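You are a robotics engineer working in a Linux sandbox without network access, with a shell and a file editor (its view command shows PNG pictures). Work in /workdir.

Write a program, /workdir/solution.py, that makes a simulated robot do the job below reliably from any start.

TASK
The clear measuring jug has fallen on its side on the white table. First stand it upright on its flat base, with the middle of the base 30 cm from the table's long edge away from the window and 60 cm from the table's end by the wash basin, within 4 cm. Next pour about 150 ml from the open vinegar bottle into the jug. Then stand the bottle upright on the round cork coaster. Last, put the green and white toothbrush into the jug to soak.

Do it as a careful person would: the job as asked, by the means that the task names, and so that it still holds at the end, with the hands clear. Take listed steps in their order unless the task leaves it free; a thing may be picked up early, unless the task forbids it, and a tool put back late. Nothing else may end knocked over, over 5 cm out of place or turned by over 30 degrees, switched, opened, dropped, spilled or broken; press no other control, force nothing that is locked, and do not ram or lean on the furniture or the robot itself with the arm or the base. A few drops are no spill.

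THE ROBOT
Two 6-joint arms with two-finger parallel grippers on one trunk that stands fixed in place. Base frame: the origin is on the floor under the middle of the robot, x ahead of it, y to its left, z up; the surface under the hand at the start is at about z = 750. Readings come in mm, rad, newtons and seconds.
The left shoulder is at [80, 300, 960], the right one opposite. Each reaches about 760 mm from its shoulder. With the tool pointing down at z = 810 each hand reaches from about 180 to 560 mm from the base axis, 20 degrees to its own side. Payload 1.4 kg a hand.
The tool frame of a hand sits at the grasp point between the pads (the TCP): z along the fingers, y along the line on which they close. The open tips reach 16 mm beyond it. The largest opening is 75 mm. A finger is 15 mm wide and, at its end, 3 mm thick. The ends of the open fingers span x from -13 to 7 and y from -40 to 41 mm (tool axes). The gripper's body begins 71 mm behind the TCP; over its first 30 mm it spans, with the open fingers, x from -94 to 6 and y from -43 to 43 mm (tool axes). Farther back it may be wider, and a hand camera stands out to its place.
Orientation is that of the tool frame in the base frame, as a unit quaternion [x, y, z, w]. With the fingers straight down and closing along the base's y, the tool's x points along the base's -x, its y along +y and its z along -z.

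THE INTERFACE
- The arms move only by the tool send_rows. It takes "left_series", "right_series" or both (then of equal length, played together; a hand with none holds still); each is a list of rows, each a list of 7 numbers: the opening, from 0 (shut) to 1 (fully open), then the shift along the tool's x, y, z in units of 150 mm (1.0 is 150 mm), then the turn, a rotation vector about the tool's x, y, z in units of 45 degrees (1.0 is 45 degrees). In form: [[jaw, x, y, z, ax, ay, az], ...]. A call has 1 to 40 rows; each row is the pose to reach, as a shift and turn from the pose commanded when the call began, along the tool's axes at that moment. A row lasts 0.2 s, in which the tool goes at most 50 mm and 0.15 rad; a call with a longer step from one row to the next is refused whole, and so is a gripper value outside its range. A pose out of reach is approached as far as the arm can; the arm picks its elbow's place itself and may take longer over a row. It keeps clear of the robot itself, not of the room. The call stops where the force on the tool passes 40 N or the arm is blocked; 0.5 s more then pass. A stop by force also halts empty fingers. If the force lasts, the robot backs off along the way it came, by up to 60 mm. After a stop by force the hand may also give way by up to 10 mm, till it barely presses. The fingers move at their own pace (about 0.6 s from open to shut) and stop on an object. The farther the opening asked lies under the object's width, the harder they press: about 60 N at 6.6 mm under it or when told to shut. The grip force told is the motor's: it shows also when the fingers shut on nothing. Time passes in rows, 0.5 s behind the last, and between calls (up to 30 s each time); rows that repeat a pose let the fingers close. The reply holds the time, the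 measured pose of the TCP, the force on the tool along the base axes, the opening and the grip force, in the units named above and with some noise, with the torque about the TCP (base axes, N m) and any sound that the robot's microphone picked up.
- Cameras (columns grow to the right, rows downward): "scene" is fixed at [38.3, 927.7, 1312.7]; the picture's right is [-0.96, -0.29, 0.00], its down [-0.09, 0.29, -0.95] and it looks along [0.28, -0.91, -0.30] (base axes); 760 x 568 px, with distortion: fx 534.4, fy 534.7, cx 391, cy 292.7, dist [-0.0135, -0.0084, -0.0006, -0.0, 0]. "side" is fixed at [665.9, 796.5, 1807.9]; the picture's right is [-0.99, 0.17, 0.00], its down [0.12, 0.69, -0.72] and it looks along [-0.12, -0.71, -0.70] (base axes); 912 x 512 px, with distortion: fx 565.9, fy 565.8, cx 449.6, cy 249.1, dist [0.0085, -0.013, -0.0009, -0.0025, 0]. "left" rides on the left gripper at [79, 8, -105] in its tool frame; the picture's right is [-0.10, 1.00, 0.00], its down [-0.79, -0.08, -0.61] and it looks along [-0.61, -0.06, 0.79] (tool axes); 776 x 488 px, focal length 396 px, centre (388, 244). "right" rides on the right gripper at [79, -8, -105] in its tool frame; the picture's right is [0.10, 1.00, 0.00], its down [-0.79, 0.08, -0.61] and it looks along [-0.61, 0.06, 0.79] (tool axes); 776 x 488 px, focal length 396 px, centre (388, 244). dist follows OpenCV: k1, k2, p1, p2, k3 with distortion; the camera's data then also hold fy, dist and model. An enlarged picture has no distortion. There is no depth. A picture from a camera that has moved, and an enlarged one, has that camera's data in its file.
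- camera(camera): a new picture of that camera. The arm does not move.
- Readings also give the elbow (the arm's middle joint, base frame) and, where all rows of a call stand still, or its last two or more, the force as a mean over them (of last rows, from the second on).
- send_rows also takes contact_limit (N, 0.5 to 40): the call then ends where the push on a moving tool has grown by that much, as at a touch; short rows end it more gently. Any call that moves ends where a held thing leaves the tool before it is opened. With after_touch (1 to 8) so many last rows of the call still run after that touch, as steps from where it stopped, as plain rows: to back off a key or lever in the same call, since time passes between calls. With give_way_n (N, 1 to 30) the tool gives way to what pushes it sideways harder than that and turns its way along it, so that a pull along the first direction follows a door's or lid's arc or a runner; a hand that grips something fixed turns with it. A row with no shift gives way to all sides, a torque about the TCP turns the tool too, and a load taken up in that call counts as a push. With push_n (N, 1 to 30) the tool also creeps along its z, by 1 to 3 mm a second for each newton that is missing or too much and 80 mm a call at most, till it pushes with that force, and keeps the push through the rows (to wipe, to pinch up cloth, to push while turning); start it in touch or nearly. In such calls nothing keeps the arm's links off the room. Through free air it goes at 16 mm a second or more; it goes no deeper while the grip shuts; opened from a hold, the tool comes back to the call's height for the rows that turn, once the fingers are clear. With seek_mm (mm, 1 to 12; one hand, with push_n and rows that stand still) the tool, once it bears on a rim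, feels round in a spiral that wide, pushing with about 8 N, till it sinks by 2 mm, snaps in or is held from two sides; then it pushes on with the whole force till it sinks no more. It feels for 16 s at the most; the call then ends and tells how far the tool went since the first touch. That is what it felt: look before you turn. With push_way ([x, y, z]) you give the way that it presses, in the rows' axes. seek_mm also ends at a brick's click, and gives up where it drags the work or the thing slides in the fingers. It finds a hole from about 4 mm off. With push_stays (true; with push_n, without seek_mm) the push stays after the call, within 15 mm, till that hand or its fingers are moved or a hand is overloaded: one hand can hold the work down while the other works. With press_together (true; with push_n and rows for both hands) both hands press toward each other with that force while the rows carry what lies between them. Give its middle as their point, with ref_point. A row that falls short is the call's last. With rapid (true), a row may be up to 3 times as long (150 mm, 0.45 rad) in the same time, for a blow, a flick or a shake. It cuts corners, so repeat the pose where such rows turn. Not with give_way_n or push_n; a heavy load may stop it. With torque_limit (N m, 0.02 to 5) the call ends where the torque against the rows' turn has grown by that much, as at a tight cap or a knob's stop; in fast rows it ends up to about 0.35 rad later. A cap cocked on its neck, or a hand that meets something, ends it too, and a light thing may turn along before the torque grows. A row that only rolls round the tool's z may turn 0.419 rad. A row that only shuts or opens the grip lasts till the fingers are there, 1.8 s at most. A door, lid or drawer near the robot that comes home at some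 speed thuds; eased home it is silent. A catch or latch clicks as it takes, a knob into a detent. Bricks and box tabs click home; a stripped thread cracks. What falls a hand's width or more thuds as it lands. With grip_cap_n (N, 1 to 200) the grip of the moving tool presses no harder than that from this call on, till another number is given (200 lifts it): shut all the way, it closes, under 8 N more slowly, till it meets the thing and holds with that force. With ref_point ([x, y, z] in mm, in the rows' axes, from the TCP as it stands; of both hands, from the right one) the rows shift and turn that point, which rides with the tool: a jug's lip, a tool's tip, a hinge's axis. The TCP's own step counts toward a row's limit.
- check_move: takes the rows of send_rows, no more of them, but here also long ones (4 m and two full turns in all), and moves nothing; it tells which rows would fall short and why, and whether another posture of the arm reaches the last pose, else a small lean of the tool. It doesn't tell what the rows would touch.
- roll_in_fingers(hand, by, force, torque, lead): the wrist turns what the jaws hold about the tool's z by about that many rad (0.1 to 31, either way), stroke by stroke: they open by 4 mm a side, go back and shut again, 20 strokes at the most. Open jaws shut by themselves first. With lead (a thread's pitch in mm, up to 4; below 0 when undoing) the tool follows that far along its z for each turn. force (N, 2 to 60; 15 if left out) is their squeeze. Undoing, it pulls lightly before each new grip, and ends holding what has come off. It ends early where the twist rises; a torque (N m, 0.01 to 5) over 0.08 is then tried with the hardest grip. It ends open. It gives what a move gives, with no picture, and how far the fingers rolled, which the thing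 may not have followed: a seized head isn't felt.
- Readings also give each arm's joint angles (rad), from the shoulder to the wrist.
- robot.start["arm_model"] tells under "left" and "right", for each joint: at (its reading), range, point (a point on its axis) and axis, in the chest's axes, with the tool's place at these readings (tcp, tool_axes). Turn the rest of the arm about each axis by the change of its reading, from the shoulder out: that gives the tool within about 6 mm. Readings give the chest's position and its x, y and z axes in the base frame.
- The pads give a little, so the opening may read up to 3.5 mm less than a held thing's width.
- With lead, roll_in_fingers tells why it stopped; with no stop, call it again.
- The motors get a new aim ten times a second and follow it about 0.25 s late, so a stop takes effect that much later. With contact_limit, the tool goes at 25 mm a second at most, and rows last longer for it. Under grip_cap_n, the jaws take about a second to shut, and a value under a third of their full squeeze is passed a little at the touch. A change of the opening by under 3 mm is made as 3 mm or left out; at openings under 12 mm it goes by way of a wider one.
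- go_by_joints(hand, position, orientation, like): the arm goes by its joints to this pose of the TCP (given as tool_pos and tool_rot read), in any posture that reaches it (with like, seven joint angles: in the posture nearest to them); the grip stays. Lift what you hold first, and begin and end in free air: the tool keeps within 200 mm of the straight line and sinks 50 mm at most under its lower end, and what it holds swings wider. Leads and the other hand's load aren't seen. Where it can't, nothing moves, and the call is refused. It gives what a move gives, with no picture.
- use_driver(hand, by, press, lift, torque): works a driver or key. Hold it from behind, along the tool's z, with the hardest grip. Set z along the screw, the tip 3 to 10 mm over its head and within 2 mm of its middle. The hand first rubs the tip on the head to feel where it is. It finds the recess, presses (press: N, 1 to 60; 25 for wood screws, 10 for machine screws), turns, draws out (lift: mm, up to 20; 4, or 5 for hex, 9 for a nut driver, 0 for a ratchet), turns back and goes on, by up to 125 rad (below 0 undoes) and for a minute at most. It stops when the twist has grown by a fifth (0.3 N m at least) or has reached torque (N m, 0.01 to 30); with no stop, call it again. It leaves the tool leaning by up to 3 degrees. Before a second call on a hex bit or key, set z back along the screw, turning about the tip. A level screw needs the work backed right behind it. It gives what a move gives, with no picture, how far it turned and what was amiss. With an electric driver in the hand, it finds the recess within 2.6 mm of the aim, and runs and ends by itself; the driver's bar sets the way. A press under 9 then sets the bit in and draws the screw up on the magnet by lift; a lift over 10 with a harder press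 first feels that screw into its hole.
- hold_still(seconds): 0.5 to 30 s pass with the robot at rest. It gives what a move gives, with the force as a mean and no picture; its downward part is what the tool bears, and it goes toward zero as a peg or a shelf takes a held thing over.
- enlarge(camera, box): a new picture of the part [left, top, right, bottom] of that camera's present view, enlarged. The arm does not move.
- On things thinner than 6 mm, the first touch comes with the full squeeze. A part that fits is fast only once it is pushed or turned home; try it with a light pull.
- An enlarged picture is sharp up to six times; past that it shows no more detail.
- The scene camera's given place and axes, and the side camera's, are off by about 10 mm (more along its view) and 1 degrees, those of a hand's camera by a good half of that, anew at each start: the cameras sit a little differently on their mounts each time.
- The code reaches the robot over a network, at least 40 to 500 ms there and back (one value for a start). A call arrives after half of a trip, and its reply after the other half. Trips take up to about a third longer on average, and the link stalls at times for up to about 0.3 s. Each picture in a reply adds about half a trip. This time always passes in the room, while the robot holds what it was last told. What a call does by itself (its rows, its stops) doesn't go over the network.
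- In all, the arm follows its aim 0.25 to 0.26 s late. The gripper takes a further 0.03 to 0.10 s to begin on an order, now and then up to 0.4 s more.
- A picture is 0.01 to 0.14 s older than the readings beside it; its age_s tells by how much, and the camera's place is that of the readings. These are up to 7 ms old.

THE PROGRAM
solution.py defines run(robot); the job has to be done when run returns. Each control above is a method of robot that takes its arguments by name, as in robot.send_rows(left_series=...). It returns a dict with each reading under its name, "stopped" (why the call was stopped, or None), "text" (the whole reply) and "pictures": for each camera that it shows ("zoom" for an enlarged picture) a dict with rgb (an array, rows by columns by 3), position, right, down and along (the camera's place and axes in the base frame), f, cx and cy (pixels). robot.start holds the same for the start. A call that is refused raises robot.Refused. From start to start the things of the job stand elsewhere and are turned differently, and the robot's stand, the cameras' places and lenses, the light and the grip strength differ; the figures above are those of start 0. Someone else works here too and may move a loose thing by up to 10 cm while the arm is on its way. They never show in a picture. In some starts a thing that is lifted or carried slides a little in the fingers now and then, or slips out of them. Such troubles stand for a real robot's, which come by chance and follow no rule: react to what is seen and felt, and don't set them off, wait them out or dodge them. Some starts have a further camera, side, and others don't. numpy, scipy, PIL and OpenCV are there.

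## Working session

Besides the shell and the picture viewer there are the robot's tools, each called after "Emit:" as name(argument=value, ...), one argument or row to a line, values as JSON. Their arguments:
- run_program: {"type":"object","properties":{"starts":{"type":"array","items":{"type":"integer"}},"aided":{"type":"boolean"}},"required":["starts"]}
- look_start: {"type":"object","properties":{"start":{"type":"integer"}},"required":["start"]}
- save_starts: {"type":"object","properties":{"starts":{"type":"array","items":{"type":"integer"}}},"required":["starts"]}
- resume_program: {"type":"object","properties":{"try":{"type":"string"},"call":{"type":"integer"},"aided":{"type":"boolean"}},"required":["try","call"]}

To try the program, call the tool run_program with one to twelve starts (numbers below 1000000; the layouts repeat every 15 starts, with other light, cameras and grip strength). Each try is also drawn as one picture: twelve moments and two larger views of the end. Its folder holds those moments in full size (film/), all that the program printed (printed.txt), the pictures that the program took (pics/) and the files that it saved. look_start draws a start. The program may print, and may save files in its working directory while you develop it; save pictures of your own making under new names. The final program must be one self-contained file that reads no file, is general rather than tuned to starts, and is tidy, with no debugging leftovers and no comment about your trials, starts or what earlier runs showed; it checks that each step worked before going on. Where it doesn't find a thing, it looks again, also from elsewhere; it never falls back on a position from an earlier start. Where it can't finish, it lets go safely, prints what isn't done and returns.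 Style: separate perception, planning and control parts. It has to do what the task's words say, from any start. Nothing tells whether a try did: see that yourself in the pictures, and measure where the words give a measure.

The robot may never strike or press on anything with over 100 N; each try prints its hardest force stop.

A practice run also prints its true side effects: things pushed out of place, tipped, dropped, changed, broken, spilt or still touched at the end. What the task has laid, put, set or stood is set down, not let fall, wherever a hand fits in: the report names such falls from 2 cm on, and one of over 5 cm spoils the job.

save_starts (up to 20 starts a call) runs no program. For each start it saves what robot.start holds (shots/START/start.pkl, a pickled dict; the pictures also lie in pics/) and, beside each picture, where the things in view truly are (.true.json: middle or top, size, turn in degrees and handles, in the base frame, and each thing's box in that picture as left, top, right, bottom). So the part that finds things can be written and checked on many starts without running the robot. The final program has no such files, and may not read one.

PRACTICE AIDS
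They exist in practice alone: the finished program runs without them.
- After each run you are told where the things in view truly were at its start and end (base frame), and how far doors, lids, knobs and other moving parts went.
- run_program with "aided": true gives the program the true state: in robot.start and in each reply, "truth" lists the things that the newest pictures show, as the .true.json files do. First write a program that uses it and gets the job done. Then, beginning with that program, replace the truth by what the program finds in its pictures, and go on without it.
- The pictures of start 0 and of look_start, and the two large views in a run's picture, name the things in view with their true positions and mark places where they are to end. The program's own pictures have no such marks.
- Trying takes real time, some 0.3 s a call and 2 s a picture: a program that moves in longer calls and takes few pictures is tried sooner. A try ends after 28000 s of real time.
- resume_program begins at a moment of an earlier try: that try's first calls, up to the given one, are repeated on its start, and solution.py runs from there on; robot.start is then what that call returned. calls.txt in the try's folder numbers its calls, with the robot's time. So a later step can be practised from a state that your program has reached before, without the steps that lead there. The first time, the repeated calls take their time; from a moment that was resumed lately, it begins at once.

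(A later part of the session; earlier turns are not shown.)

```bash
cd /workdir && cat build.sh && wc -l src/*.py && ls runs | tail -20 && grep -n "DEBUG" src/*.py
```

```text
#!/bin/sh
cd /workdir && cat src/a_geometry.py src/b_perception.py src/b_things.py src/b_vinegar.py src/c_planning.py src/c_plans.py src/d_control.py src/e_job.py $1 > solution.py && python3 -m py_compile solution.py && python3 -m pyflakes solution.py 2>/dev/null; date
   230 src/a_geometry.py
   342 src/b_perception.py
   316 src/b_things.py
    49 src/b_vinegar.py
   305 src/c_planning.py
   289 src/c_plans.py
   237 src/d_control.py
   521 src/e_job.py
     6 src/f_run.py
  2295 total
015_start10
015_start2
016_start0
017_start0
018_start0
019_start0
020_start0
021_start0
022_start0
023_start0
024_start0
025_start0
025_start10
025_start14
025_start2
026_start16
026_start18
026_start19
026_start20
026_start21
src/b_vinegar.py:42:        self.profile = profile  # DEBUG
src/d_control.py:78:        print("  STOP", stopped, round(miss()))  # DEBUG
src/d_control.py:153:        log = []  # DEBUG
src/d_control.py:158:            log.append(round(miss, 1))  # DEBUG
src/d_control.py:161:        print("  move", *log, "load %.2f" % self.load)  # DEBUG
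src/e_job.py:135:        if name not in scene.sought: print("  found", name, np.round(scene[name][:3, 3]), len(views), name in OUTLINES and round(confidence(views, OUTLINES[name], scene[name]), 2))  # DEBUG
src/e_job.py:160:        print("  recheck", name, np.round(found[:3, 3] - T[:3, 3], 1), round(support, 2), round(seen, 2))  # DEBUG
src/e_job.py:177:            for T, a in zip(fits, (steady, slid)): change = inverse(tool) @ T @ inverse(arm.held); print("  hold", name, np.round(change[:3, 3]), np.round(np.degrees(turn_of(change))), round(a, 2), end="")  # DEBUG
src/e_job.py:178:            print("", round(seen, 2), arm.opening)  # DEBUG
src/e_job.py:194:        print("  plans", name, [round(float(best_rating(o)), 2) for _, o in plans])  # DEBUG
src/e_job.py:248:        print("  down", np.round((arm.pose @ arm.held - goal)[:3, 3], 1), np.degrees(tilt_of(arm.pose @ arm.held)).round(1))  # DEBUG
src/e_job.py:399:        print("  gauge", round(gauge.support, 2), gauge.floor)  # DEBUG
src/e_job.py:409:                print("%.1f:%.0f/%.0f/%.1fs" % (dose.tilt, reading, dose.pending, arm.reply["time_s"] - began), end=" ")  # DEBUG
src/e_job.py:413:            print("\n  settled", round(scene.vinegar), "load %.2f" % arm.load)  # DEBUG
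```

```bash
cd /workdir && cat src/a_geometry.py src/f_run.py
```

```text
"""Stand the measuring jug up, pour vinegar into it, put the bottle on the coaster, soak the toothbrush.

Lengths are in mm, angles in rad, poses are 4 x 4 matrices in the base frame.
The parts are: geometry and shapes, perception, planning, control, and the job itself.
"""
import collections
import contextlib
import copy
import functools
import itertools

import cv2
import numpy as np
from scipy.optimize import least_squares
from scipy.spatial import cKDTree
from scipy.spatial.transform import Rotation

# ======================================================================================
# Geometry and shapes
# ======================================================================================

TABLE_Z = 750.0
UP = np.array([0.0, 0.0, 1.0])
SIDES = ("left", "right")
JOINTS = [0, 1, 3, 4, 5, 6]          # the third of the seven readings is a fixed joint
STIFFNESS = np.array([80, 80, 80, 10, 10, 10.0])      # of the joints, in N m per rad
MAX_OPENING = 75.0
FROM_LONG_EDGE, FROM_END, AMOUNT_ML = 300.0, 600.0, 150.0


def unit(v):
    v = np.asarray(v, float)
    return v / (np.linalg.norm(v, axis=-1, keepdims=True) + 1e-12)


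def turn(vector):
    """Rotation matrices of rotation vectors."""
    vector = np.asarray(vector, float)
    return Rotation.from_rotvec(vector.reshape(-1, 3)).as_matrix().reshape(vector.shape + (3,))


def turn_of(matrix):
    """Rotation vectors of rotation matrices or poses."""
    return Rotation.from_matrix(matrix[..., :3, :3].reshape(-1, 3, 3)).as_rotvec().reshape(matrix.shape[:-2] + (3,))


def about(axis, angle):
    """Rotation matrices about the x (0), y (1) or z (2) axis."""
    angle = np.asarray(angle, float)
    i, j = (axis + 1) % 3, (axis + 2) % 3
    R = np.zeros(angle.shape + (3, 3))
    R[..., axis, axis] = 1
    R[..., i, i] = R[..., j, j] = np.cos(angle)
    R[..., j, i] = np.sin(angle)
    R[..., i, j] = -np.sin(angle)
    return R


def pose(R=np.eye(3), p=(0, 0, 0)):
    R, p = np.asarray(R, float), np.asarray(p, float)
    T = np.zeros(np.broadcast_shapes(R.shape[:-2], p.shape[:-1]) + (4, 4))
    T[..., :3, :3], T[..., :3, 3], T[..., 3, 3] = R, p, 1
    return T


def shift(p):
    return pose(p=p)


def inverse(T):
    R = np.swapaxes(T[..., :3, :3], -1, -2)
    return pose(R, -(R @ T[..., :3, 3:])[..., 0])


def apply(T, points):
    """Points (..., n, 3) moved by poses (..., 4, 4)."""
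    return np.asarray(points, float) @ np.swapaxes(T[..., :3, :3], -1, -2) + T[..., None, :3, 3]


def tool_axes(z, y):
    """The tool's orientation with the fingers along z, closing along y."""
    z, y = np.broadcast_arrays(unit(z), unit(y))
    return np.stack([np.cross(y, z), y, z], -1)


def heading(angle):
    angle = np.asarray(angle, float)
    return np.stack([np.cos(angle), np.sin(angle), np.zeros_like(angle)], -1)


def between(A, B, count):
    """Poses on the straight way from A to B, both included."""
    s = np.linspace(0, 1, count)[:, None]
    R = A[:3, :3] @ turn(s * turn_of(inverse(A) @ B))
    return pose(R, A[:3, 3] + s * (B[:3, 3] - A[:3, 3]))


def tilt_of(T):
    return np.arccos(np.clip(T[..., 2, 2], -1, 1))


def is_upright(T):
    return tilt_of(T) < 0.3


def distance(A, B):
    return np.linalg.norm(A[..., :3, 3] - B[..., :3, 3], axis=-1)


def circle(radius, z, count=24):
    return heading(np.linspace(0, 2 * np.pi, count, endpoint=False)) * radius + [0, 0, z]


def lathe(heights, radii, step):
    """Points about one step apart on a surface of revolution."""
    levels = np.linspace(heights[0], heights[-1], int((heights[-1] - heights[0]) / step) + 2)
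    rings = [(np.interp(z, heights, radii), z) for z in levels]
    return np.vstack([circle(r, z, max(4, int(2 * np.pi * r / step) + 1)) for r, z in rings])


class Jug:
    """Frame: origin in the middle of the base, z toward the mouth, x toward the handle."""
    HEIGHT, BASE_RADIUS, RIM_RADIUS, WALL, FLOOR, SPOUT = 145.0, 50.0, 60.0, 1.8, 3.0, 12.0
    TAPER = (RIM_RADIUS - BASE_RADIUS) / HEIGHT
    HANDLE = np.array([[58, 0, 129], [78, 0, 130], [91, 0, 126], [96, 0, 112], [93, 0, 70], [90, 0, 28.0]])
    HANDLE_HALF = np.array([4.5, 9.0, 4.5])

    @classmethod
    def radius(cls, z):
        return cls.BASE_RADIUS + cls.TAPER * z

    @classmethod
    def points(cls, step=8.0):
        body = lathe([0, cls.HEIGHT], [cls.BASE_RADIUS, cls.RIM_RADIUS], step)
        bar = np.vstack([np.linspace(a, b, int(np.linalg.norm(b - a) / step) + 2)
                         for a, b in zip(cls.HANDLE[:-1], cls.HANDLE[1:])])
        side = [0, cls.HANDLE_HALF[1], 0]
        return np.vstack([body, bar + side, bar - side, [[-cls.RIM_RADIUS - cls.SPOUT, 0, cls.HEIGHT]]])


class Bottle:
    """Frame: origin in the middle of the base, z toward the mouth."""
    HEIGHTS, RADII = [0, 130, 143, 180, 200, 233], [33, 33, 31, 18, 15, 15]
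    HEIGHT, RADIUS, RING_Z, RING_RADIUS, LIP_RADIUS, LABEL = 233.0, 32.7, 214.0, 16.0, 13.0, (16.0, 123.0)

    @classmethod
    def points(cls, step=8.0):
        return lathe(cls.HEIGHTS, cls.RADII, step)


class Brush:
    """Frame: origin in the middle of its length on the line of its handle, x toward the head."""
    HALF, GREEN, AXIS_Z = 95.0, (-67.0, -3.0), 5.0
    STATIONS, RADII = [-95, -70, -5, 15, 55, 68, 95], [5, 7, 6, 4, 3.5, 6, 6]

    @classmethod
    def points(cls, step=8.0):
        return lathe([-cls.HALF, cls.HALF], [5, 5], step)[:, [2, 0, 1]]


class Sprayer:
    """Frame: origin in the middle of the base, the nozzle toward -x."""
    HEIGHT = 275.0
    GREEN = np.array([[-51, 0, 260], [-49, 0, 248], [-42, 0, 225], [-38, 0, 208], [2, 0, 212], [2, 0, 202.0]])

    @classmethod
    def points(cls, step=8.0):
        body = lathe([0, 125, 190], [47, 47, 24], step) * [1, 0.7, 1]
        head = np.array(list(itertools.product(np.arange(-60, 54, step), (-14, 14), np.arange(196, 276, step))))
        return np.vstack([body, head])


class Coaster:
    """Frame: origin in the middle of its underside."""
    RADIUS, HEIGHT = 50.0, 6.0

    @classmethod
    def points(cls, step=8.0):
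        return lathe([cls.HEIGHT - 1, cls.HEIGHT], [cls.RADIUS, cls.RADIUS], step)


class Kinematics:
    """One arm: a yaw, three pitch joints, a wrist yaw and a roll."""

    def __init__(self, model, chest):
        q = np.array(model["at"])[JOINTS]
        point, axis = np.array(model["point"])[JOINTS] + chest, np.array(model["axis"])[JOINTS]
        self.low, self.high = np.array(model["range"])[JOINTS].T
        self.sign = np.sign(axis[0, 2])
        self.base = np.array([point[0, 0], point[0, 1], point[1, 2]])
        forearm = point[3] - point[2]
        wrist = point[4] + axis[4] * ((point[5] - point[4]) @ axis[4])
        self.bend = np.arctan2(np.hypot(*forearm[:2]), forearm[2]) - q[1] - q[2]
        self.links = [np.linalg.norm(v) for v in (point[1] - self.base, point[2] - point[1], forearm, wrist - point[3])]
        self.tip = np.array(model["tool_axes"]) @ (np.array(model["tcp"]) + chest - wrist)

    def chain(self, q):
        """The shoulder, elbow, forearm's end and wrist (..., 4, 3), the wrist link's axes, and the tool's pose."""
        q = np.asarray(q, float)
        yaw, pitch = self.sign * q[..., 0], q[..., 1] + q[..., 2] + q[..., 3]
        slope = np.stack([np.full_like(yaw, np.pi / 2), q[..., 1], q[..., 1] + q[..., 2] + self.bend, pitch], -1)
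        steps = np.sin(slope)[..., None] * heading(yaw)[..., None, :] + np.cos(slope)[..., None] * UP
        points = self.base + np.cumsum(steps * np.array(self.links)[:, None], axis=-2)
        link = about(2, yaw) @ about(1, pitch)
        R = link @ about(0, self.sign * (q[..., 4] - np.pi / 2)) @ about(2, self.sign * q[..., 5])
        return points, link, pose(R, points[..., 3, :] + R @ self.tip)

    def forward(self, q):
        return self.chain(q)[2]

    def inverse(self, T):
        """Joint angles for tool poses, and how far they stay from any limit (below 0: out of reach)."""
        shoulder, upper, fore, last = self.links
        wrist = T[..., :3, 3] - T[..., :3, :3] @ self.tip - self.base
        yaw = np.arctan2(wrist[..., 1], wrist[..., 0])
        R = about(2, -yaw) @ T[..., :3, :3]
        pitch = np.mod(np.arctan2(R[..., 0, 2], R[..., 2, 2]) + np.pi / 2, 2 * np.pi) - np.pi / 2
        out = np.hypot(wrist[..., 0], wrist[..., 1]) - shoulder - last * np.sin(pitch)
        high = wrist[..., 2] - last * np.cos(pitch)
        elbow = np.arccos(np.clip((out ** 2 + high ** 2 - upper ** 2 - fore ** 2) / (2 * upper * fore), -1, 1))
        lift = np.arctan2(out, high) - np.arctan2(fore * np.sin(elbow), upper + fore * np.cos(elbow))
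        q = np.stack([self.sign * yaw, lift, elbow - self.bend, pitch - lift - elbow + self.bend,
                      np.pi / 2 - self.sign * np.arcsin(np.clip(R[..., 1, 2], -1, 1)),
                      self.sign * np.arctan2(R[..., 1, 0], R[..., 1, 1])], -1)
        return q, self.slack(q)

    def slack(self, q):
        return np.minimum(np.minimum(q - self.low, self.high - q).min(-1), q[..., 2] + self.bend - 0.3)


def run(robot):
    job = Job(robot)
    try:
        job.work()
    finally:
        job.finish()
```

```bash
cd /workdir && cat src/e_job.py | sed -n 1,270p
```

```text
# ======================================================================================
# Skills: looking, taking and setting down, each checked by the cameras
# ======================================================================================

FINDERS = {"jug": find_jug, "bottle": find_bottle, "coaster": find_coaster, "sprayer": find_sprayer, "brush": find_brush}
OUTLINES = {"jug": jug_outline, "bottle": bottle_outline, "brush": brush_outline, "coaster": coaster_outline}
MIDDLES = {"jug": (0, 0, 72), "bottle": (0, 0, 110), "brush": (-30, 0, 0), "coaster": (0, 0, 0)}
SEARCH_PLACES = [(x, y, TABLE_Z) for y in (-120, 160, -380, 420) for x in (320, 520)]


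class Skills:
    def __init__(self, robot):
        self.calibration, self.scene = make_calibration(robot.start), Scene()
        self.arms = {side: Arm(robot, side, self.calibration) for side in SIDES}
        self.eyes = Eyes(robot, self.arms, self.calibration, self.scene)
        self.fresh = []                           # views taken since a hand last came near a thing
        self.origins = {}                         # where each thing was taken from
        self.doubts = collections.Counter()       # how often a close look has missed each thing
        self.regrasps = collections.Counter()     # how often each thing was set down for a better grasp

    # ---- moving about ----

    def other(self, arm):
        return self.arms[SIDES[1 - SIDES.index(arm.side)]]

    def holder(self, name):
        return next((arm for arm in self.arms.values() if arm.holds == name), None)

    def space(self, arm, without=(), opening=None, extra=(), alone=False, kg=0.0):
        """The arm's free space. With an opening: for its bare hand. Alone: as if the other arm were parked."""
        other = self.other(arm)
        if other.holds:
            self.scene[other.holds] = other.pose @ other.held
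        clouds = self.scene.clouds(without=(arm.holds, "coaster", *without)) + list(extra)
        clouds += [self.scene.ceiling(name, self.scene.sought[name]) for name in self.scene.lost_tall() if not opening]
        load = apply(arm.held, Scene.SHAPES[arm.holds].points(14.0)) if arm.holds and not opening else None
        space = Space(arm, other, PARKED if alone else other.q, clouds, self.scene.limits(),
                      opening or max(arm.opening, arm.grip * MAX_OPENING), load, kg or arm.load)
        return space.rolled(np.sign(arm.q[5])) if arm.holds == "bottle" and camera_is_up(inverse(arm.held)) else space

    def working_space(self, arm, name):
        """The space in which the arm's work with a thing is planned."""
        loose = (name,) if self.scene.brush_in_jug() else (name, "brush")
        return self.space(arm, loose, HANDLING[name].opening, alone=True, kg=HANDLING[name].mass)

    def go(self, arm, postures, speed=1.0):
        """Take the arm to the first of the postures that it has a way to. Returns its index, or None."""
        space = self.space(arm)
        level = arm.holds in ("bottle", "jug") and tilt_of(arm.pose @ arm.held) < 0.5
        for margin in (28.0, 16.0):
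            for k, q in enumerate(postures):
                path = space.route(arm.q, q, arm.held[:3, 2] if level else None, margin, tries=300)
                if path is not None:
                    arm.travel(path, speed * (1 if margin > 20 else 0.6))
                    return k
        return None

    def reach(self, arm, tools, speed=1.0):
        """Go to the first of the tool poses that there is a way to, with the other arm out of the way."""
        self.park(self.other(arm))
        k = self.go(arm, arm.kinematics.inverse(np.array(tools))[0], speed) if len(tools) else None
        if k is None:
            raise Trouble(f"the {arm.side} arm finds no free way")
        return k

    def park(self, arm):
        if not arm.holds and np.abs(arm.q - PARKED).max() > 0.15:
            arm.grip = 1.0
            self.go(arm, [PARKED, PARKED + [0, -0.2, -0.2, 0, 0, 0]])

    def rise(self, arm, height, speed=0.5):
        way = way_up(self.space(arm, opening=None if arm.holds else max(arm.opening, 1.0)), arm.pose, height)
        if len(way) > 1:
            arm.run(way, speed)

    def withdraw(self, arm, back=60.0):
        """Leave the things as the hand came: an empty one backs off, and then it goes up over them."""
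        hand = hand_spheres(arm.side, arm.opening)
        lowest = (apply(arm.pose, hand[:, :3])[:, 2] - hand[:, 3]).min() - TABLE_Z
        if arm.holds:
            lowest = min(lowest, apply(arm.pose @ arm.held, Scene.SHAPES[arm.holds].points(20))[:, 2].min() - TABLE_Z)
        elif lowest < Bottle.HEIGHT:
            space, way = self.space(arm, opening=max(arm.opening, 1.0)), backed(arm.pose, np.linspace(0, back, 7))
            q, slack = arm.kinematics.inverse(way)
            gaps = space.clearance(q, low=100)
            way = way[np.cumprod((slack >= min(0.02, slack[0])) & (gaps > min(10, gaps[0]) - 6)) > 0]
            if len(way) > 1:
                arm.run(way, 0.3)
        tallest = max([Scene.SHAPES[name].HEIGHT for name in self.scene.lost_tall()], default=100)
        if lowest < tallest + 15:
            self.rise(arm, tallest + 25 - lowest)

    # ---- looking ----

    def view_from(self, arm, points, eye, extra=()):
        """Look at the points from about the eye. Returns the view, or None if the arm cannot get there."""
        arm.grip = 1.0
        postures = viewing_postures(self.space(arm, extra=extra), self.calibration.mount(arm.side), arm.q, points, eye)
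        if self.go(arm, postures[:20:5]) is None:
            return None
        arm.rest()
        return self.eyes.look(arm)

    def side_view(self, arm, points, tools, away=290.0, high=130.0):
        """A view by the other hand, from where it is out of the way of this arm's coming tool poses."""
        helper, middle = self.other(arm), points.mean(0)
        swept = skin(*arm_spheres(arm.kinematics, hand_spheres(arm.side, MAX_OPENING), arm.kinematics.inverse(tools)[0]))
        toward = unit((helper.kinematics.base - middle) * [1, 1, 0])
        return self.view_from(helper, points, middle + away * toward + high * UP, extra=[with_sag(swept, arm.load)])

    def views_of(self, place):
        """New views of a place on the table from several sides, one after the other, by the free arms."""
        place = np.r_[place[:2], TABLE_Z + 40]
        points = place + np.vstack([circle(90, -40, 8), circle(50, 110, 4)])
        arms = sorted((a for a in self.arms.values() if not a.holds), key=lambda a: np.linalg.norm(a.kinematics.base - place))
        for arm in arms:
            self.park(self.other(arm))
            toward = unit((arm.kinematics.base - place) * [1, 1, 0])
            for angle, away in ((0.8, 190), (-0.8, 190), (0, 60)):
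                eye = place + about(2, angle) @ toward * away + 340 * UP
                view = self.view_from(arm, points, eye, extra=[self.scene.ceiling("bottle", place) - 20 * UP])
                if view is not None:
                    self.fresh = self.fresh[-7:] + [view]
                    yield view

    def find(self, name, views, near=None):
        """Look for a thing in these views, and note it in the scene if it is there."""
        scene, area = self.scene, self.scene.area(near)
        views = views if near is None else viewing(views, np.r_[near[:2], TABLE_Z + 40], 80)
        if len(views) > 1:
            if name == "brush" and scene["jug"] is not None and is_upright(scene["jug"]):
                scene[name] = find_dipped_brush(views, scene["jug"])
            if name in scene.sought:
                scene[name] = FINDERS[name](views, area)
        if name not in scene.sought: print("  found", name, np.round(scene[name][:3, 3]), len(views), name in OUTLINES and round(confidence(views, OUTLINES[name], scene[name]), 2))  # DEBUG
        return name not in scene.sought

    def locate(self, name):
        """Find a thing: first round the place where it was, then with both hands free, then anywhere."""
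        near = self.scene.sought[name]
        if near is not None and (self.find(name, self.fresh, near) or
                                 any(self.find(name, self.fresh, near) for _ in self.views_of(near))):
            return
        self.scene.lose(name)
        for arm in self.arms.values():
            if arm.holds:
                return self.put_aside(arm)
        for place in np.array(SEARCH_PLACES):
            if any(self.find(name, self.fresh, place) for _ in itertools.islice(self.views_of(place), 2)):
                return
        raise Trouble(f"the {name} is nowhere to be seen")

    def recheck(self, name, views):
        """Fit the pose of a thing on the table to close views; Lost if it is not about where it was."""
        T, outline = self.scene[name], OUTLINES[name]
        spread = [0, 0, 0, 2.2, 4, 2] if name == "bottle" else [0, 0, 0.04, 4, 4, 0]
        axes = about(2, np.arctan2(*(T[:3, 3] - views[0].position)[1::-1]))
        found = fit_outline(views, outline, T, spread, MIDDLES[name], (3, 2, 1.4, 1, 0.7, 0, 0), axes, trust=0.012)
        support, seen = agreement(views, outline, found)
        print("  recheck", name, np.round(found[:3, 3] - T[:3, 3], 1), round(support, 2), round(seen, 2))  # DEBUG
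        if seen < 0.2:
            return
        if support < 0.27 * 0.8 ** self.doubts[name] or distance(found, T) > 20:
            self.doubts[name] += 1
            self.scene.lose(name)
            raise Lost(f"the {name} is no longer where it was")
        self.scene[name] = slide_to_grip(views, found) if name == "brush" else found

    def check_hold(self, arm, views):
        """Fit the held thing's pose in the hand, where it may have slid; Lost if the hand does not hold it."""
        name, outline, tool = arm.holds, OUTLINES[arm.holds], arm.pose
        least, most = HANDLING[name].held
        if least <= arm.opening <= most:
            fits = [fit_outline(views, outline, tool @ arm.held, spread, inverse(arm.held)[:3, 3], axes=tool[:3, :3], trust=0.02)
                    for spread in ([0.03, 0.05, 0.03, 4, 3, 4], [0.03, 0.22, 0.03, 15, 3, 15])]
            (steady, seen), (slid, still_seen) = (agreement(views, outline, T) for T in fits)
            for T, a in zip(fits, (steady, slid)): change = inverse(tool) @ T @ inverse(arm.held); print("  hold", name, np.round(change[:3, 3]), np.round(np.degrees(turn_of(change))), round(a, 2), end="")  # DEBUG
            print("", round(seen, 2), arm.opening)  # DEBUG
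            if slid > max(0.42, 1.3 * steady) and still_seen > 0.25:
                arm.held = inverse(tool) @ fits[1]
            elif steady > 0.3 and seen > 0.5:
                arm.held = inverse(tool) @ fits[0]
            if arm.opening > 2 or max(steady, slid) > 0.3:
                return
        self.open_hand(arm, tool @ arm.held)
        self.scene.lose(name)
        raise Lost(f"the {name} is not in the hand")

    # ---- taking and setting down ----

    def choose(self, name, plan):
        """The arm with the best options for taking a thing, and those options."""
        plans = [(arm, plan(self.working_space(arm, name), self.scene)) for arm in self.arms.values()]
        print("  plans", name, [round(float(best_rating(o)), 2) for _, o in plans])  # DEBUG
        return max(plans, key=lambda choice: best_rating(choice[1]))

    def take(self, name, arm, options):
        """Grasp a thing by the first option that the arm has a way to, and lift it."""
        if not options:
            raise Trouble(f"no hand can take the {name} as it lies")
        handling, thing = HANDLING[name], self.scene[name]
        arm.grip, self.fresh, self.origins[name] = handling.opening / MAX_OPENING, [], thing[:3, 3]
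        grasp = options[self.reach(arm, [backed(thing @ grasp, handling.standoffs[:1])[0] for _, grasp in options])][1]
        for standoff in handling.standoffs:
            arm.move_to(backed(thing @ grasp, [standoff])[0], within=3.0)
            view = self.eyes.look(arm)
            self.recheck(name, [view])
            thing = view.as_felt(self.scene[name])
        arm.move_to(thing @ grasp, speed=0.2, within=2.0 + handling.press / 2)
        if handling.press:
            arm.slide(shift(-handling.press * UP) @ thing @ grasp, speed=0.1)
        arm.set_grip(0, rows=6)
        arm.holds, arm.held = name, inverse(grasp)
        if handling.held[0] <= arm.opening <= handling.held[1]:
            arm.bear(handling.mass + (self.scene.vinegar / 1000 if name == "jug" else 0))
            self.rise(arm, handling.lift, 0.3)
            arm.learn()
        self.check_hold(arm, [self.eyes.look(arm, tie=False)])
        return arm

    def open_hand(self, arm, T):
        """Let go of the held thing, which is then at T."""
        self.scene[arm.holds], opening = T, HANDLING[arm.holds].opening
        arm.holds, arm.held = None, None
        if arm.load:
            arm.bear(0.0)
        arm.set_grip(opening, rows=5)

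    def watch_held(self, arm, goal, also=()):
        """Views of the held thing over its goal, by the other hand from the side and by its own camera."""
        tool = goal @ inverse(arm.held)
        points = np.vstack([apply(arm.pose @ arm.held, Scene.SHAPES[arm.holds].points(70)), *also])
        side = self.side_view(arm, points, np.concatenate([backed(tool, (0, 45, 90)), raised(tool, (60, 120))]))
        return [self.eyes.look(arm, tie=False)] + ([side] if side else [])

    def set_down(self, arm, goals, liking=1.0, onto=None):
        """Carry the held thing over the best goal that the arm has a way to, lower it there and let go."""
        options = plan_set_down(self.working_space(arm, arm.holds), arm.holds, goals, inverse(arm.held), liking)
        goal = options[self.reach(arm, [raised(goal @ inverse(arm.held), [50])[0] for _, goal in options], 0.6)][1]
        arm.move_to(raised(goal @ inverse(arm.held), [35])[0], within=6.0)
        views = self.watch_held(arm, goal, [apply(self.scene[onto], circle(50, 0, 12))] if onto else [])
        self.check_hold(arm, views)
        if onto:
            self.recheck(onto, views)
            goal[:2, 3] = self.scene[onto][:2, 3]
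        arm.move_to(raised(goal @ inverse(arm.held), [10])[0], speed=0.3, within=3.0)
        arm.slide(raised(goal @ inverse(arm.held), [-3])[0], speed=0.08)
        print("  down", np.round((arm.pose @ arm.held - goal)[:3, 3], 1), np.degrees(tilt_of(arm.pose @ arm.held)).round(1))  # DEBUG
        self.leave(arm, goal)

    def leave(self, arm, T):
        """Let go and draw the hand away; the thing then has to be seen again to count as there."""
        name, self.fresh = arm.holds, []
        self.open_hand(arm, T)
        arm.slide(backed(arm.pose, HANDLING[name].standoffs[1:])[0], speed=0.25)
        self.withdraw(arm, 30.0)
        self.scene.doubt(name)

    def put_aside(self, arm, rate=None):
        """Set the held thing down about where it came from; with a rating of places, where it is handy to take anew."""
        name, textures = arm.holds, [view.texture for view in self.calibration.views if view.texture]
        goals, liking = resting_goals(self.scene, name, self.origins[name], textures)
        if rate:
            self.regrasps[name] += 1
            if self.regrasps[name] > 3:
                raise Trouble(f"there is no good way to hold the {name}")
            handy = [rate(self.working_space(a, name), self.scene, goals) for a in self.arms.values()]
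            liking = np.minimum(liking, np.max(handy, axis=0))
        self.set_down(arm, goals, liking)
```

```bash
cd /workdir && cat src/e_job.py | sed -n 270,530p
```

```text
    def lower(self, arm):
        """Take the held thing straight down until something bears it, and let go."""
        lowest = apply(arm.pose @ arm.held, Scene.SHAPES[arm.holds].points(20))[:, 2].min()
        arm.follow(between(arm.pose, shift((TABLE_Z - lowest) * UP) @ arm.pose, 12), 0.15)
        self.leave(arm, arm.pose @ arm.held)


# ======================================================================================
# The job
# ======================================================================================

# postures for the first look round; together they show each part of the table from several sides
SURVEY = {"left": [(-0.67, -0.35, 1.79, 1.31, 1.46, 1.77), (-0.60, -0.18, 1.75, 1.39, 1.02, 1.90),
                   (-0.95, -0.36, 1.85, 1.40, 1.10, 1.64), (0.89, -0.11, 1.52, 1.34, 1.62, -0.55),
                   (1.08, -0.14, 1.57, 1.05, 1.98, -1.89), (0.73, -0.36, 1.80, 1.40, 2.32, -1.87),
                   (0.24, -0.19, 1.86, 1.18, 2.44, -1.29), (0.35, -0.11, 1.43, 1.38, 1.77, -0.59)],
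          "right": [(0.03, -0.34, 1.73, 1.38, 1.37, 1.29), (-0.30, -0.31, 1.71, 1.40, 1.13, 1.79),
                    (0.46, -0.31, 1.97, 0.71, 0.81, 1.81), (0.41, -0.23, 1.70, 1.40, 2.34, -0.58),
                    (-0.08, -0.51, 1.98, 1.18, 2.03, -1.41), (0.81, 0.00, 1.29, 1.38, 1.90, -1.90),
                    (0.89, -0.17, 1.52, 1.35, 2.19, -1.79)]}
EDGE_PLACES = [(250, 560), (480, 600), (230, 200), (230, -100)]


class Job(Skills):
    """The steps of the task. Whatever does not hold is done next, so a step that has come undone is done again."""

    def __init__(self, robot):
        super().__init__(robot)
        self.robot = robot
        self.poured = self.confirmed = False
        self.setbacks = 0                     # since a step was last done

    def leave_start(self):
        """Draw the shut hands back and up, clear of whatever stands near them."""
        for arm in self.arms.values():
            arm.set_grip(0, rows=3)
            arm.slide(shift([-40, 0, 12]) @ arm.pose, 0.5)
            arm.slide(shift([0, 0, 105]) @ arm.pose, 0.6)
            arm.grip = 1.0
            arm.travel(np.linspace(arm.q, PARKED, 20))

    def survey(self):
        """Look round with both hands, calibrate on these pictures, and find the table's corner and the things."""
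        calibration, scene, views = self.calibration, self.scene, []
        if not calibration.views:
            self.leave_start()
        for side, arm in self.arms.items():
            own = [self.eyes.look(arm, tie=False) for q in SURVEY[side] if self.go(arm, [np.array(q)]) is not None]
            self.park(arm)
            tips = find_fingertips(own) if len(own) > 3 else None
            if tips is not None:
                calibration.fingertips[side] = own[0], tips
            views += own
        calibration.register((60, 15))
        more = (view for place in EDGE_PLACES for view in itertools.islice(self.views_of(np.array(place)), 2))
        while (corner := find_table_corner(views)) is None:
            views.append(next(more, None))
            if views[-1] is None:
                raise Trouble("the table's edges are not to be made out")
        scene.corner = corner
        for name in FINDERS:
            self.find(name, views)
        if "sprayer" in scene.sought:
            with contextlib.suppress(Trouble):
                self.locate("sprayer")
            scene.sought.pop("sprayer", None)

    def stand_jug(self):
        arm = self.holder("jug") or self.take("jug", *self.choose("jug", plan_jug))
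        self.scene.lose("brush")
        self.set_down(arm, *jug_goals(self.scene))

    def take_bottle(self, *needs):
        """The arm that holds the bottle, by a grasp that serves for as many of the plans in needs as may be."""
        for count in range(len(needs), -1, -1):
            if not self.holder("bottle"):
                arm, options = self.choose("bottle", functools.partial(plan_bottle, needs=needs[:count]))
                if best_rating(options) > 0.12 or count == 0:
                    self.take("bottle", arm, options)
        return self.holder("bottle")

    def pour(self):
        """Tip the bottle over the jug while the other hand's camera watches the jug and the level in it."""
        arm, scene = self.take_bottle(plan_pour, plan_coaster), self.scene
        helper, jug = self.other(arm), scene["jug"]
        options = plan_pour(self.working_space(arm, "bottle"), scene, inverse(arm.held))
        if not options:
            return self.put_aside(arm, functools.partial(rate_bottle_places, needs=[plan_pour]))
        pour = options[self.reach(arm, [p.poses(jug, [0])[0] @ inverse(arm.held) for _, p in options], 0.6)][1]
        arm.learn()

        def tip(degrees, speed):
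            now = np.degrees(tilt_of(arm.pose @ arm.held))
            arm.run(pour.poses(jug, np.linspace(now, degrees, 16)) @ inverse(arm.held), speed)
            arm.learn()

        foot = apply(jug, lathe([0, 30], [52, 54], 30))
        shown = np.vstack([foot, apply(jug, circle(60, Jug.HEIGHT, 5)), apply(pour.poses(jug, [40])[0], np.outer([120, 180, 230], UP))])
        view = self.side_view(arm, shown, pour.poses(jug, np.arange(0, 101, 10)) @ inverse(arm.held), 290.0, 100.0)
        if view is None or view.sees(foot).mean() < 0.7:
            raise Trouble("there is no place from which to watch the pour")
        self.recheck("jug", [view])
        if not scene.jug_in_place():
            return
        try:
            jug = scene["jug"]
            tip(40, 0.4)
            view = self.eyes.look(helper, tie=False)
            self.recheck("jug", [view])
            self.check_hold(arm, [view])
            tip(Dose.FIRST, 0.3)
            self.dose(arm, tip, lambda: self.eyes.enlarge(view, apply(jug, lathe([0, 45], [55, 55], 20))))
        finally:
            if arm.holds:
                tip(0, 0.5)

    def dose(self, arm, tip, picture):
        """Pour in small steps; stop, let the level settle, and top up if it is short."""
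        scene = self.scene
        gauge, dose, known = Gauge(picture(), scene["jug"]), Dose(scene.vinegar), scene.vinegar

        def level():
            amount = gauge.read(picture(), known)
            if amount is None:
                scene.lose("jug")
                raise Lost("the jug has gone from under the bottle")
            return amount

        print("  gauge", round(gauge.support, 2), gauge.floor)  # DEBUG
        while scene.vinegar < AMOUNT_ML - 12 and dose.tilt <= Dose.LAST:
            dose.restart(scene.vinegar)
            while not dose.complete:
                began = arm.reply["time_s"]
                dose.advance()
                tip(dose.tilt, 0.2)
                reading = level()
                dose.note(reading, arm.reply["time_s"] - began)
                scene.vinegar = dose.amount
                print("%.1f:%.0f/%.0f/%.1fs" % (dose.tilt, reading, dose.pending, arm.reply["time_s"] - began), end=" ")  # DEBUG
            tip(dose.tilt - 12, 0.5)
            arm.wait(2.0)
            scene.vinegar = level() or dose.amount
            print("\n  settled", round(scene.vinegar), "load %.2f" % arm.load)  # DEBUG
        self.poured = True

    def put_bottle(self):
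        arm = self.take_bottle(plan_coaster)
        if not plan_coaster(self.working_space(arm, "bottle"), self.scene, inverse(arm.held)):
            return self.put_aside(arm, functools.partial(rate_bottle_places, needs=[plan_coaster]))
        self.set_down(arm, coaster_goals(self.scene), onto="coaster")

    def soak_brush(self):
        """Take the brush by its end, if need be after laying it down anew, and lower it into the jug head first."""
        arm, scene = self.holder("brush"), self.scene
        if arm is None:
            arm, options = self.choose("brush", plan_brush)
            if best_rating(options) < (0 if self.regrasps["brush"] else 0.3):
                return self.put_aside(self.take("brush", *self.choose("brush", plan_brush_move)), rate_brush_places)
            self.take("brush", arm, options)
        options = plan_dip(self.working_space(arm, "brush"), scene, inverse(arm.held))
        over = shift((Jug.HEIGHT + 25) * UP)
        goal = options[self.reach(arm, [over @ goal @ inverse(arm.held) for _, goal in options], 0.7)][1]
        views, before = self.watch_held(arm, goal, [apply(scene["jug"], Jug.points(90))]), scene["jug"]
        self.check_hold(arm, views)
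        self.recheck("jug", views)
        if scene.jug_in_place():
            goal = shift((scene["jug"] - before)[:3, 3]) @ goal
            arm.move_to(over @ goal @ inverse(arm.held), speed=0.3, within=3.0)
            arm.move_to(goal @ inverse(arm.held), speed=0.3, within=3.0)
            self.leave(arm, goal)
            scene.doubt("jug")

    def undone(self):
        """The steps that do not hold, in their order: the thing to take, how to do it, and what is amiss."""
        scene = self.scene
        steps = [(scene.corner is not None and scene.jug_in_place(), "jug", self.stand_jug, "the jug is not in its place"),
                 (self.poured, None, self.pour, "the vinegar is not poured"),
                 (scene.bottle_on_coaster(), "bottle", self.put_bottle, "the bottle is not on the coaster"),
                 (scene.brush_in_jug(), "brush", self.soak_brush, "the toothbrush is not in the jug")]
        return [(name or "bottle", do, amiss) for holds, name, do, amiss in steps
                if not holds or name in scene.sought or name and self.holder(name)]

    def advance(self):
        """Do what is needed next. False once the whole job has been seen to hold."""
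        scene = self.scene
        if scene.corner is None:
            self.survey()
        for name in ("jug", "bottle", "coaster", "brush"):
            if name in scene.sought and (name != "brush" or name in self.origins or self.undone()[0][0] == name):
                self.locate(name)
                return True
        if not self.undone():
            if self.confirmed:
                return False
            scene.doubt("jug", "bottle", "coaster", "brush")
            self.confirmed = True
            return True
        name, do, _ = self.undone()[0]
        busy = [arm for arm in self.arms.values() if arm.holds and (arm.holds != name or self.setbacks > 1)]
        self.confirmed = False
        self.put_aside(busy[0]) if busy else do()
        self.setbacks = 0
        return True

    def recover(self, trouble):
        """Feel and see what the hands still hold, and take them away from the things."""
        for arm in self.arms.values():
            if arm.holds:
                with contextlib.suppress(Lost):
                    self.check_hold(arm, [self.eyes.look(arm, tie=False)])
            self.withdraw(arm)
        self.fresh = []
        if not isinstance(trouble, Lost):
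            self.setbacks += 1
            if isinstance(trouble, Stopped) or not any(arm.holds for arm in self.arms.values()):
                self.scene.doubt(*(name for name in OUTLINES if not self.holder(name)))

    def work(self):
        troubles, last = collections.Counter(), None
        for _ in range(90):
            try:
                if last:
                    self.recover(last)
                last = None
                if not self.advance():
                    return
            except (Trouble, self.robot.Refused) as trouble:
                print("Trouble:", trouble)
                last = trouble
                troubles[str(trouble)] += 1
                if troubles[str(trouble)] > 4 or sum(troubles.values()) > 14:
                    return

    def finish(self):
        """Leave nothing in the hands, take them clear of the table, and tell what is not done."""
        for arm in self.arms.values():
            for step in (self.put_aside, self.put_aside, self.lower):
                with contextlib.suppress(Trouble, self.robot.Refused):
                    if arm.holds:
                        step(arm)
        for arm in self.arms.values():
            with contextlib.suppress(Trouble, self.robot.Refused):
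                self.withdraw(arm)
                self.park(arm)
        for _, _, amiss in self.undone():
            print("Not done:", amiss)
        if self.poured and abs(self.scene.vinegar - AMOUNT_ML) > 25:
            print("Not done: the amount of vinegar is off")
        print(f"The jug holds about {self.scene.vinegar:.0f} ml.")
```

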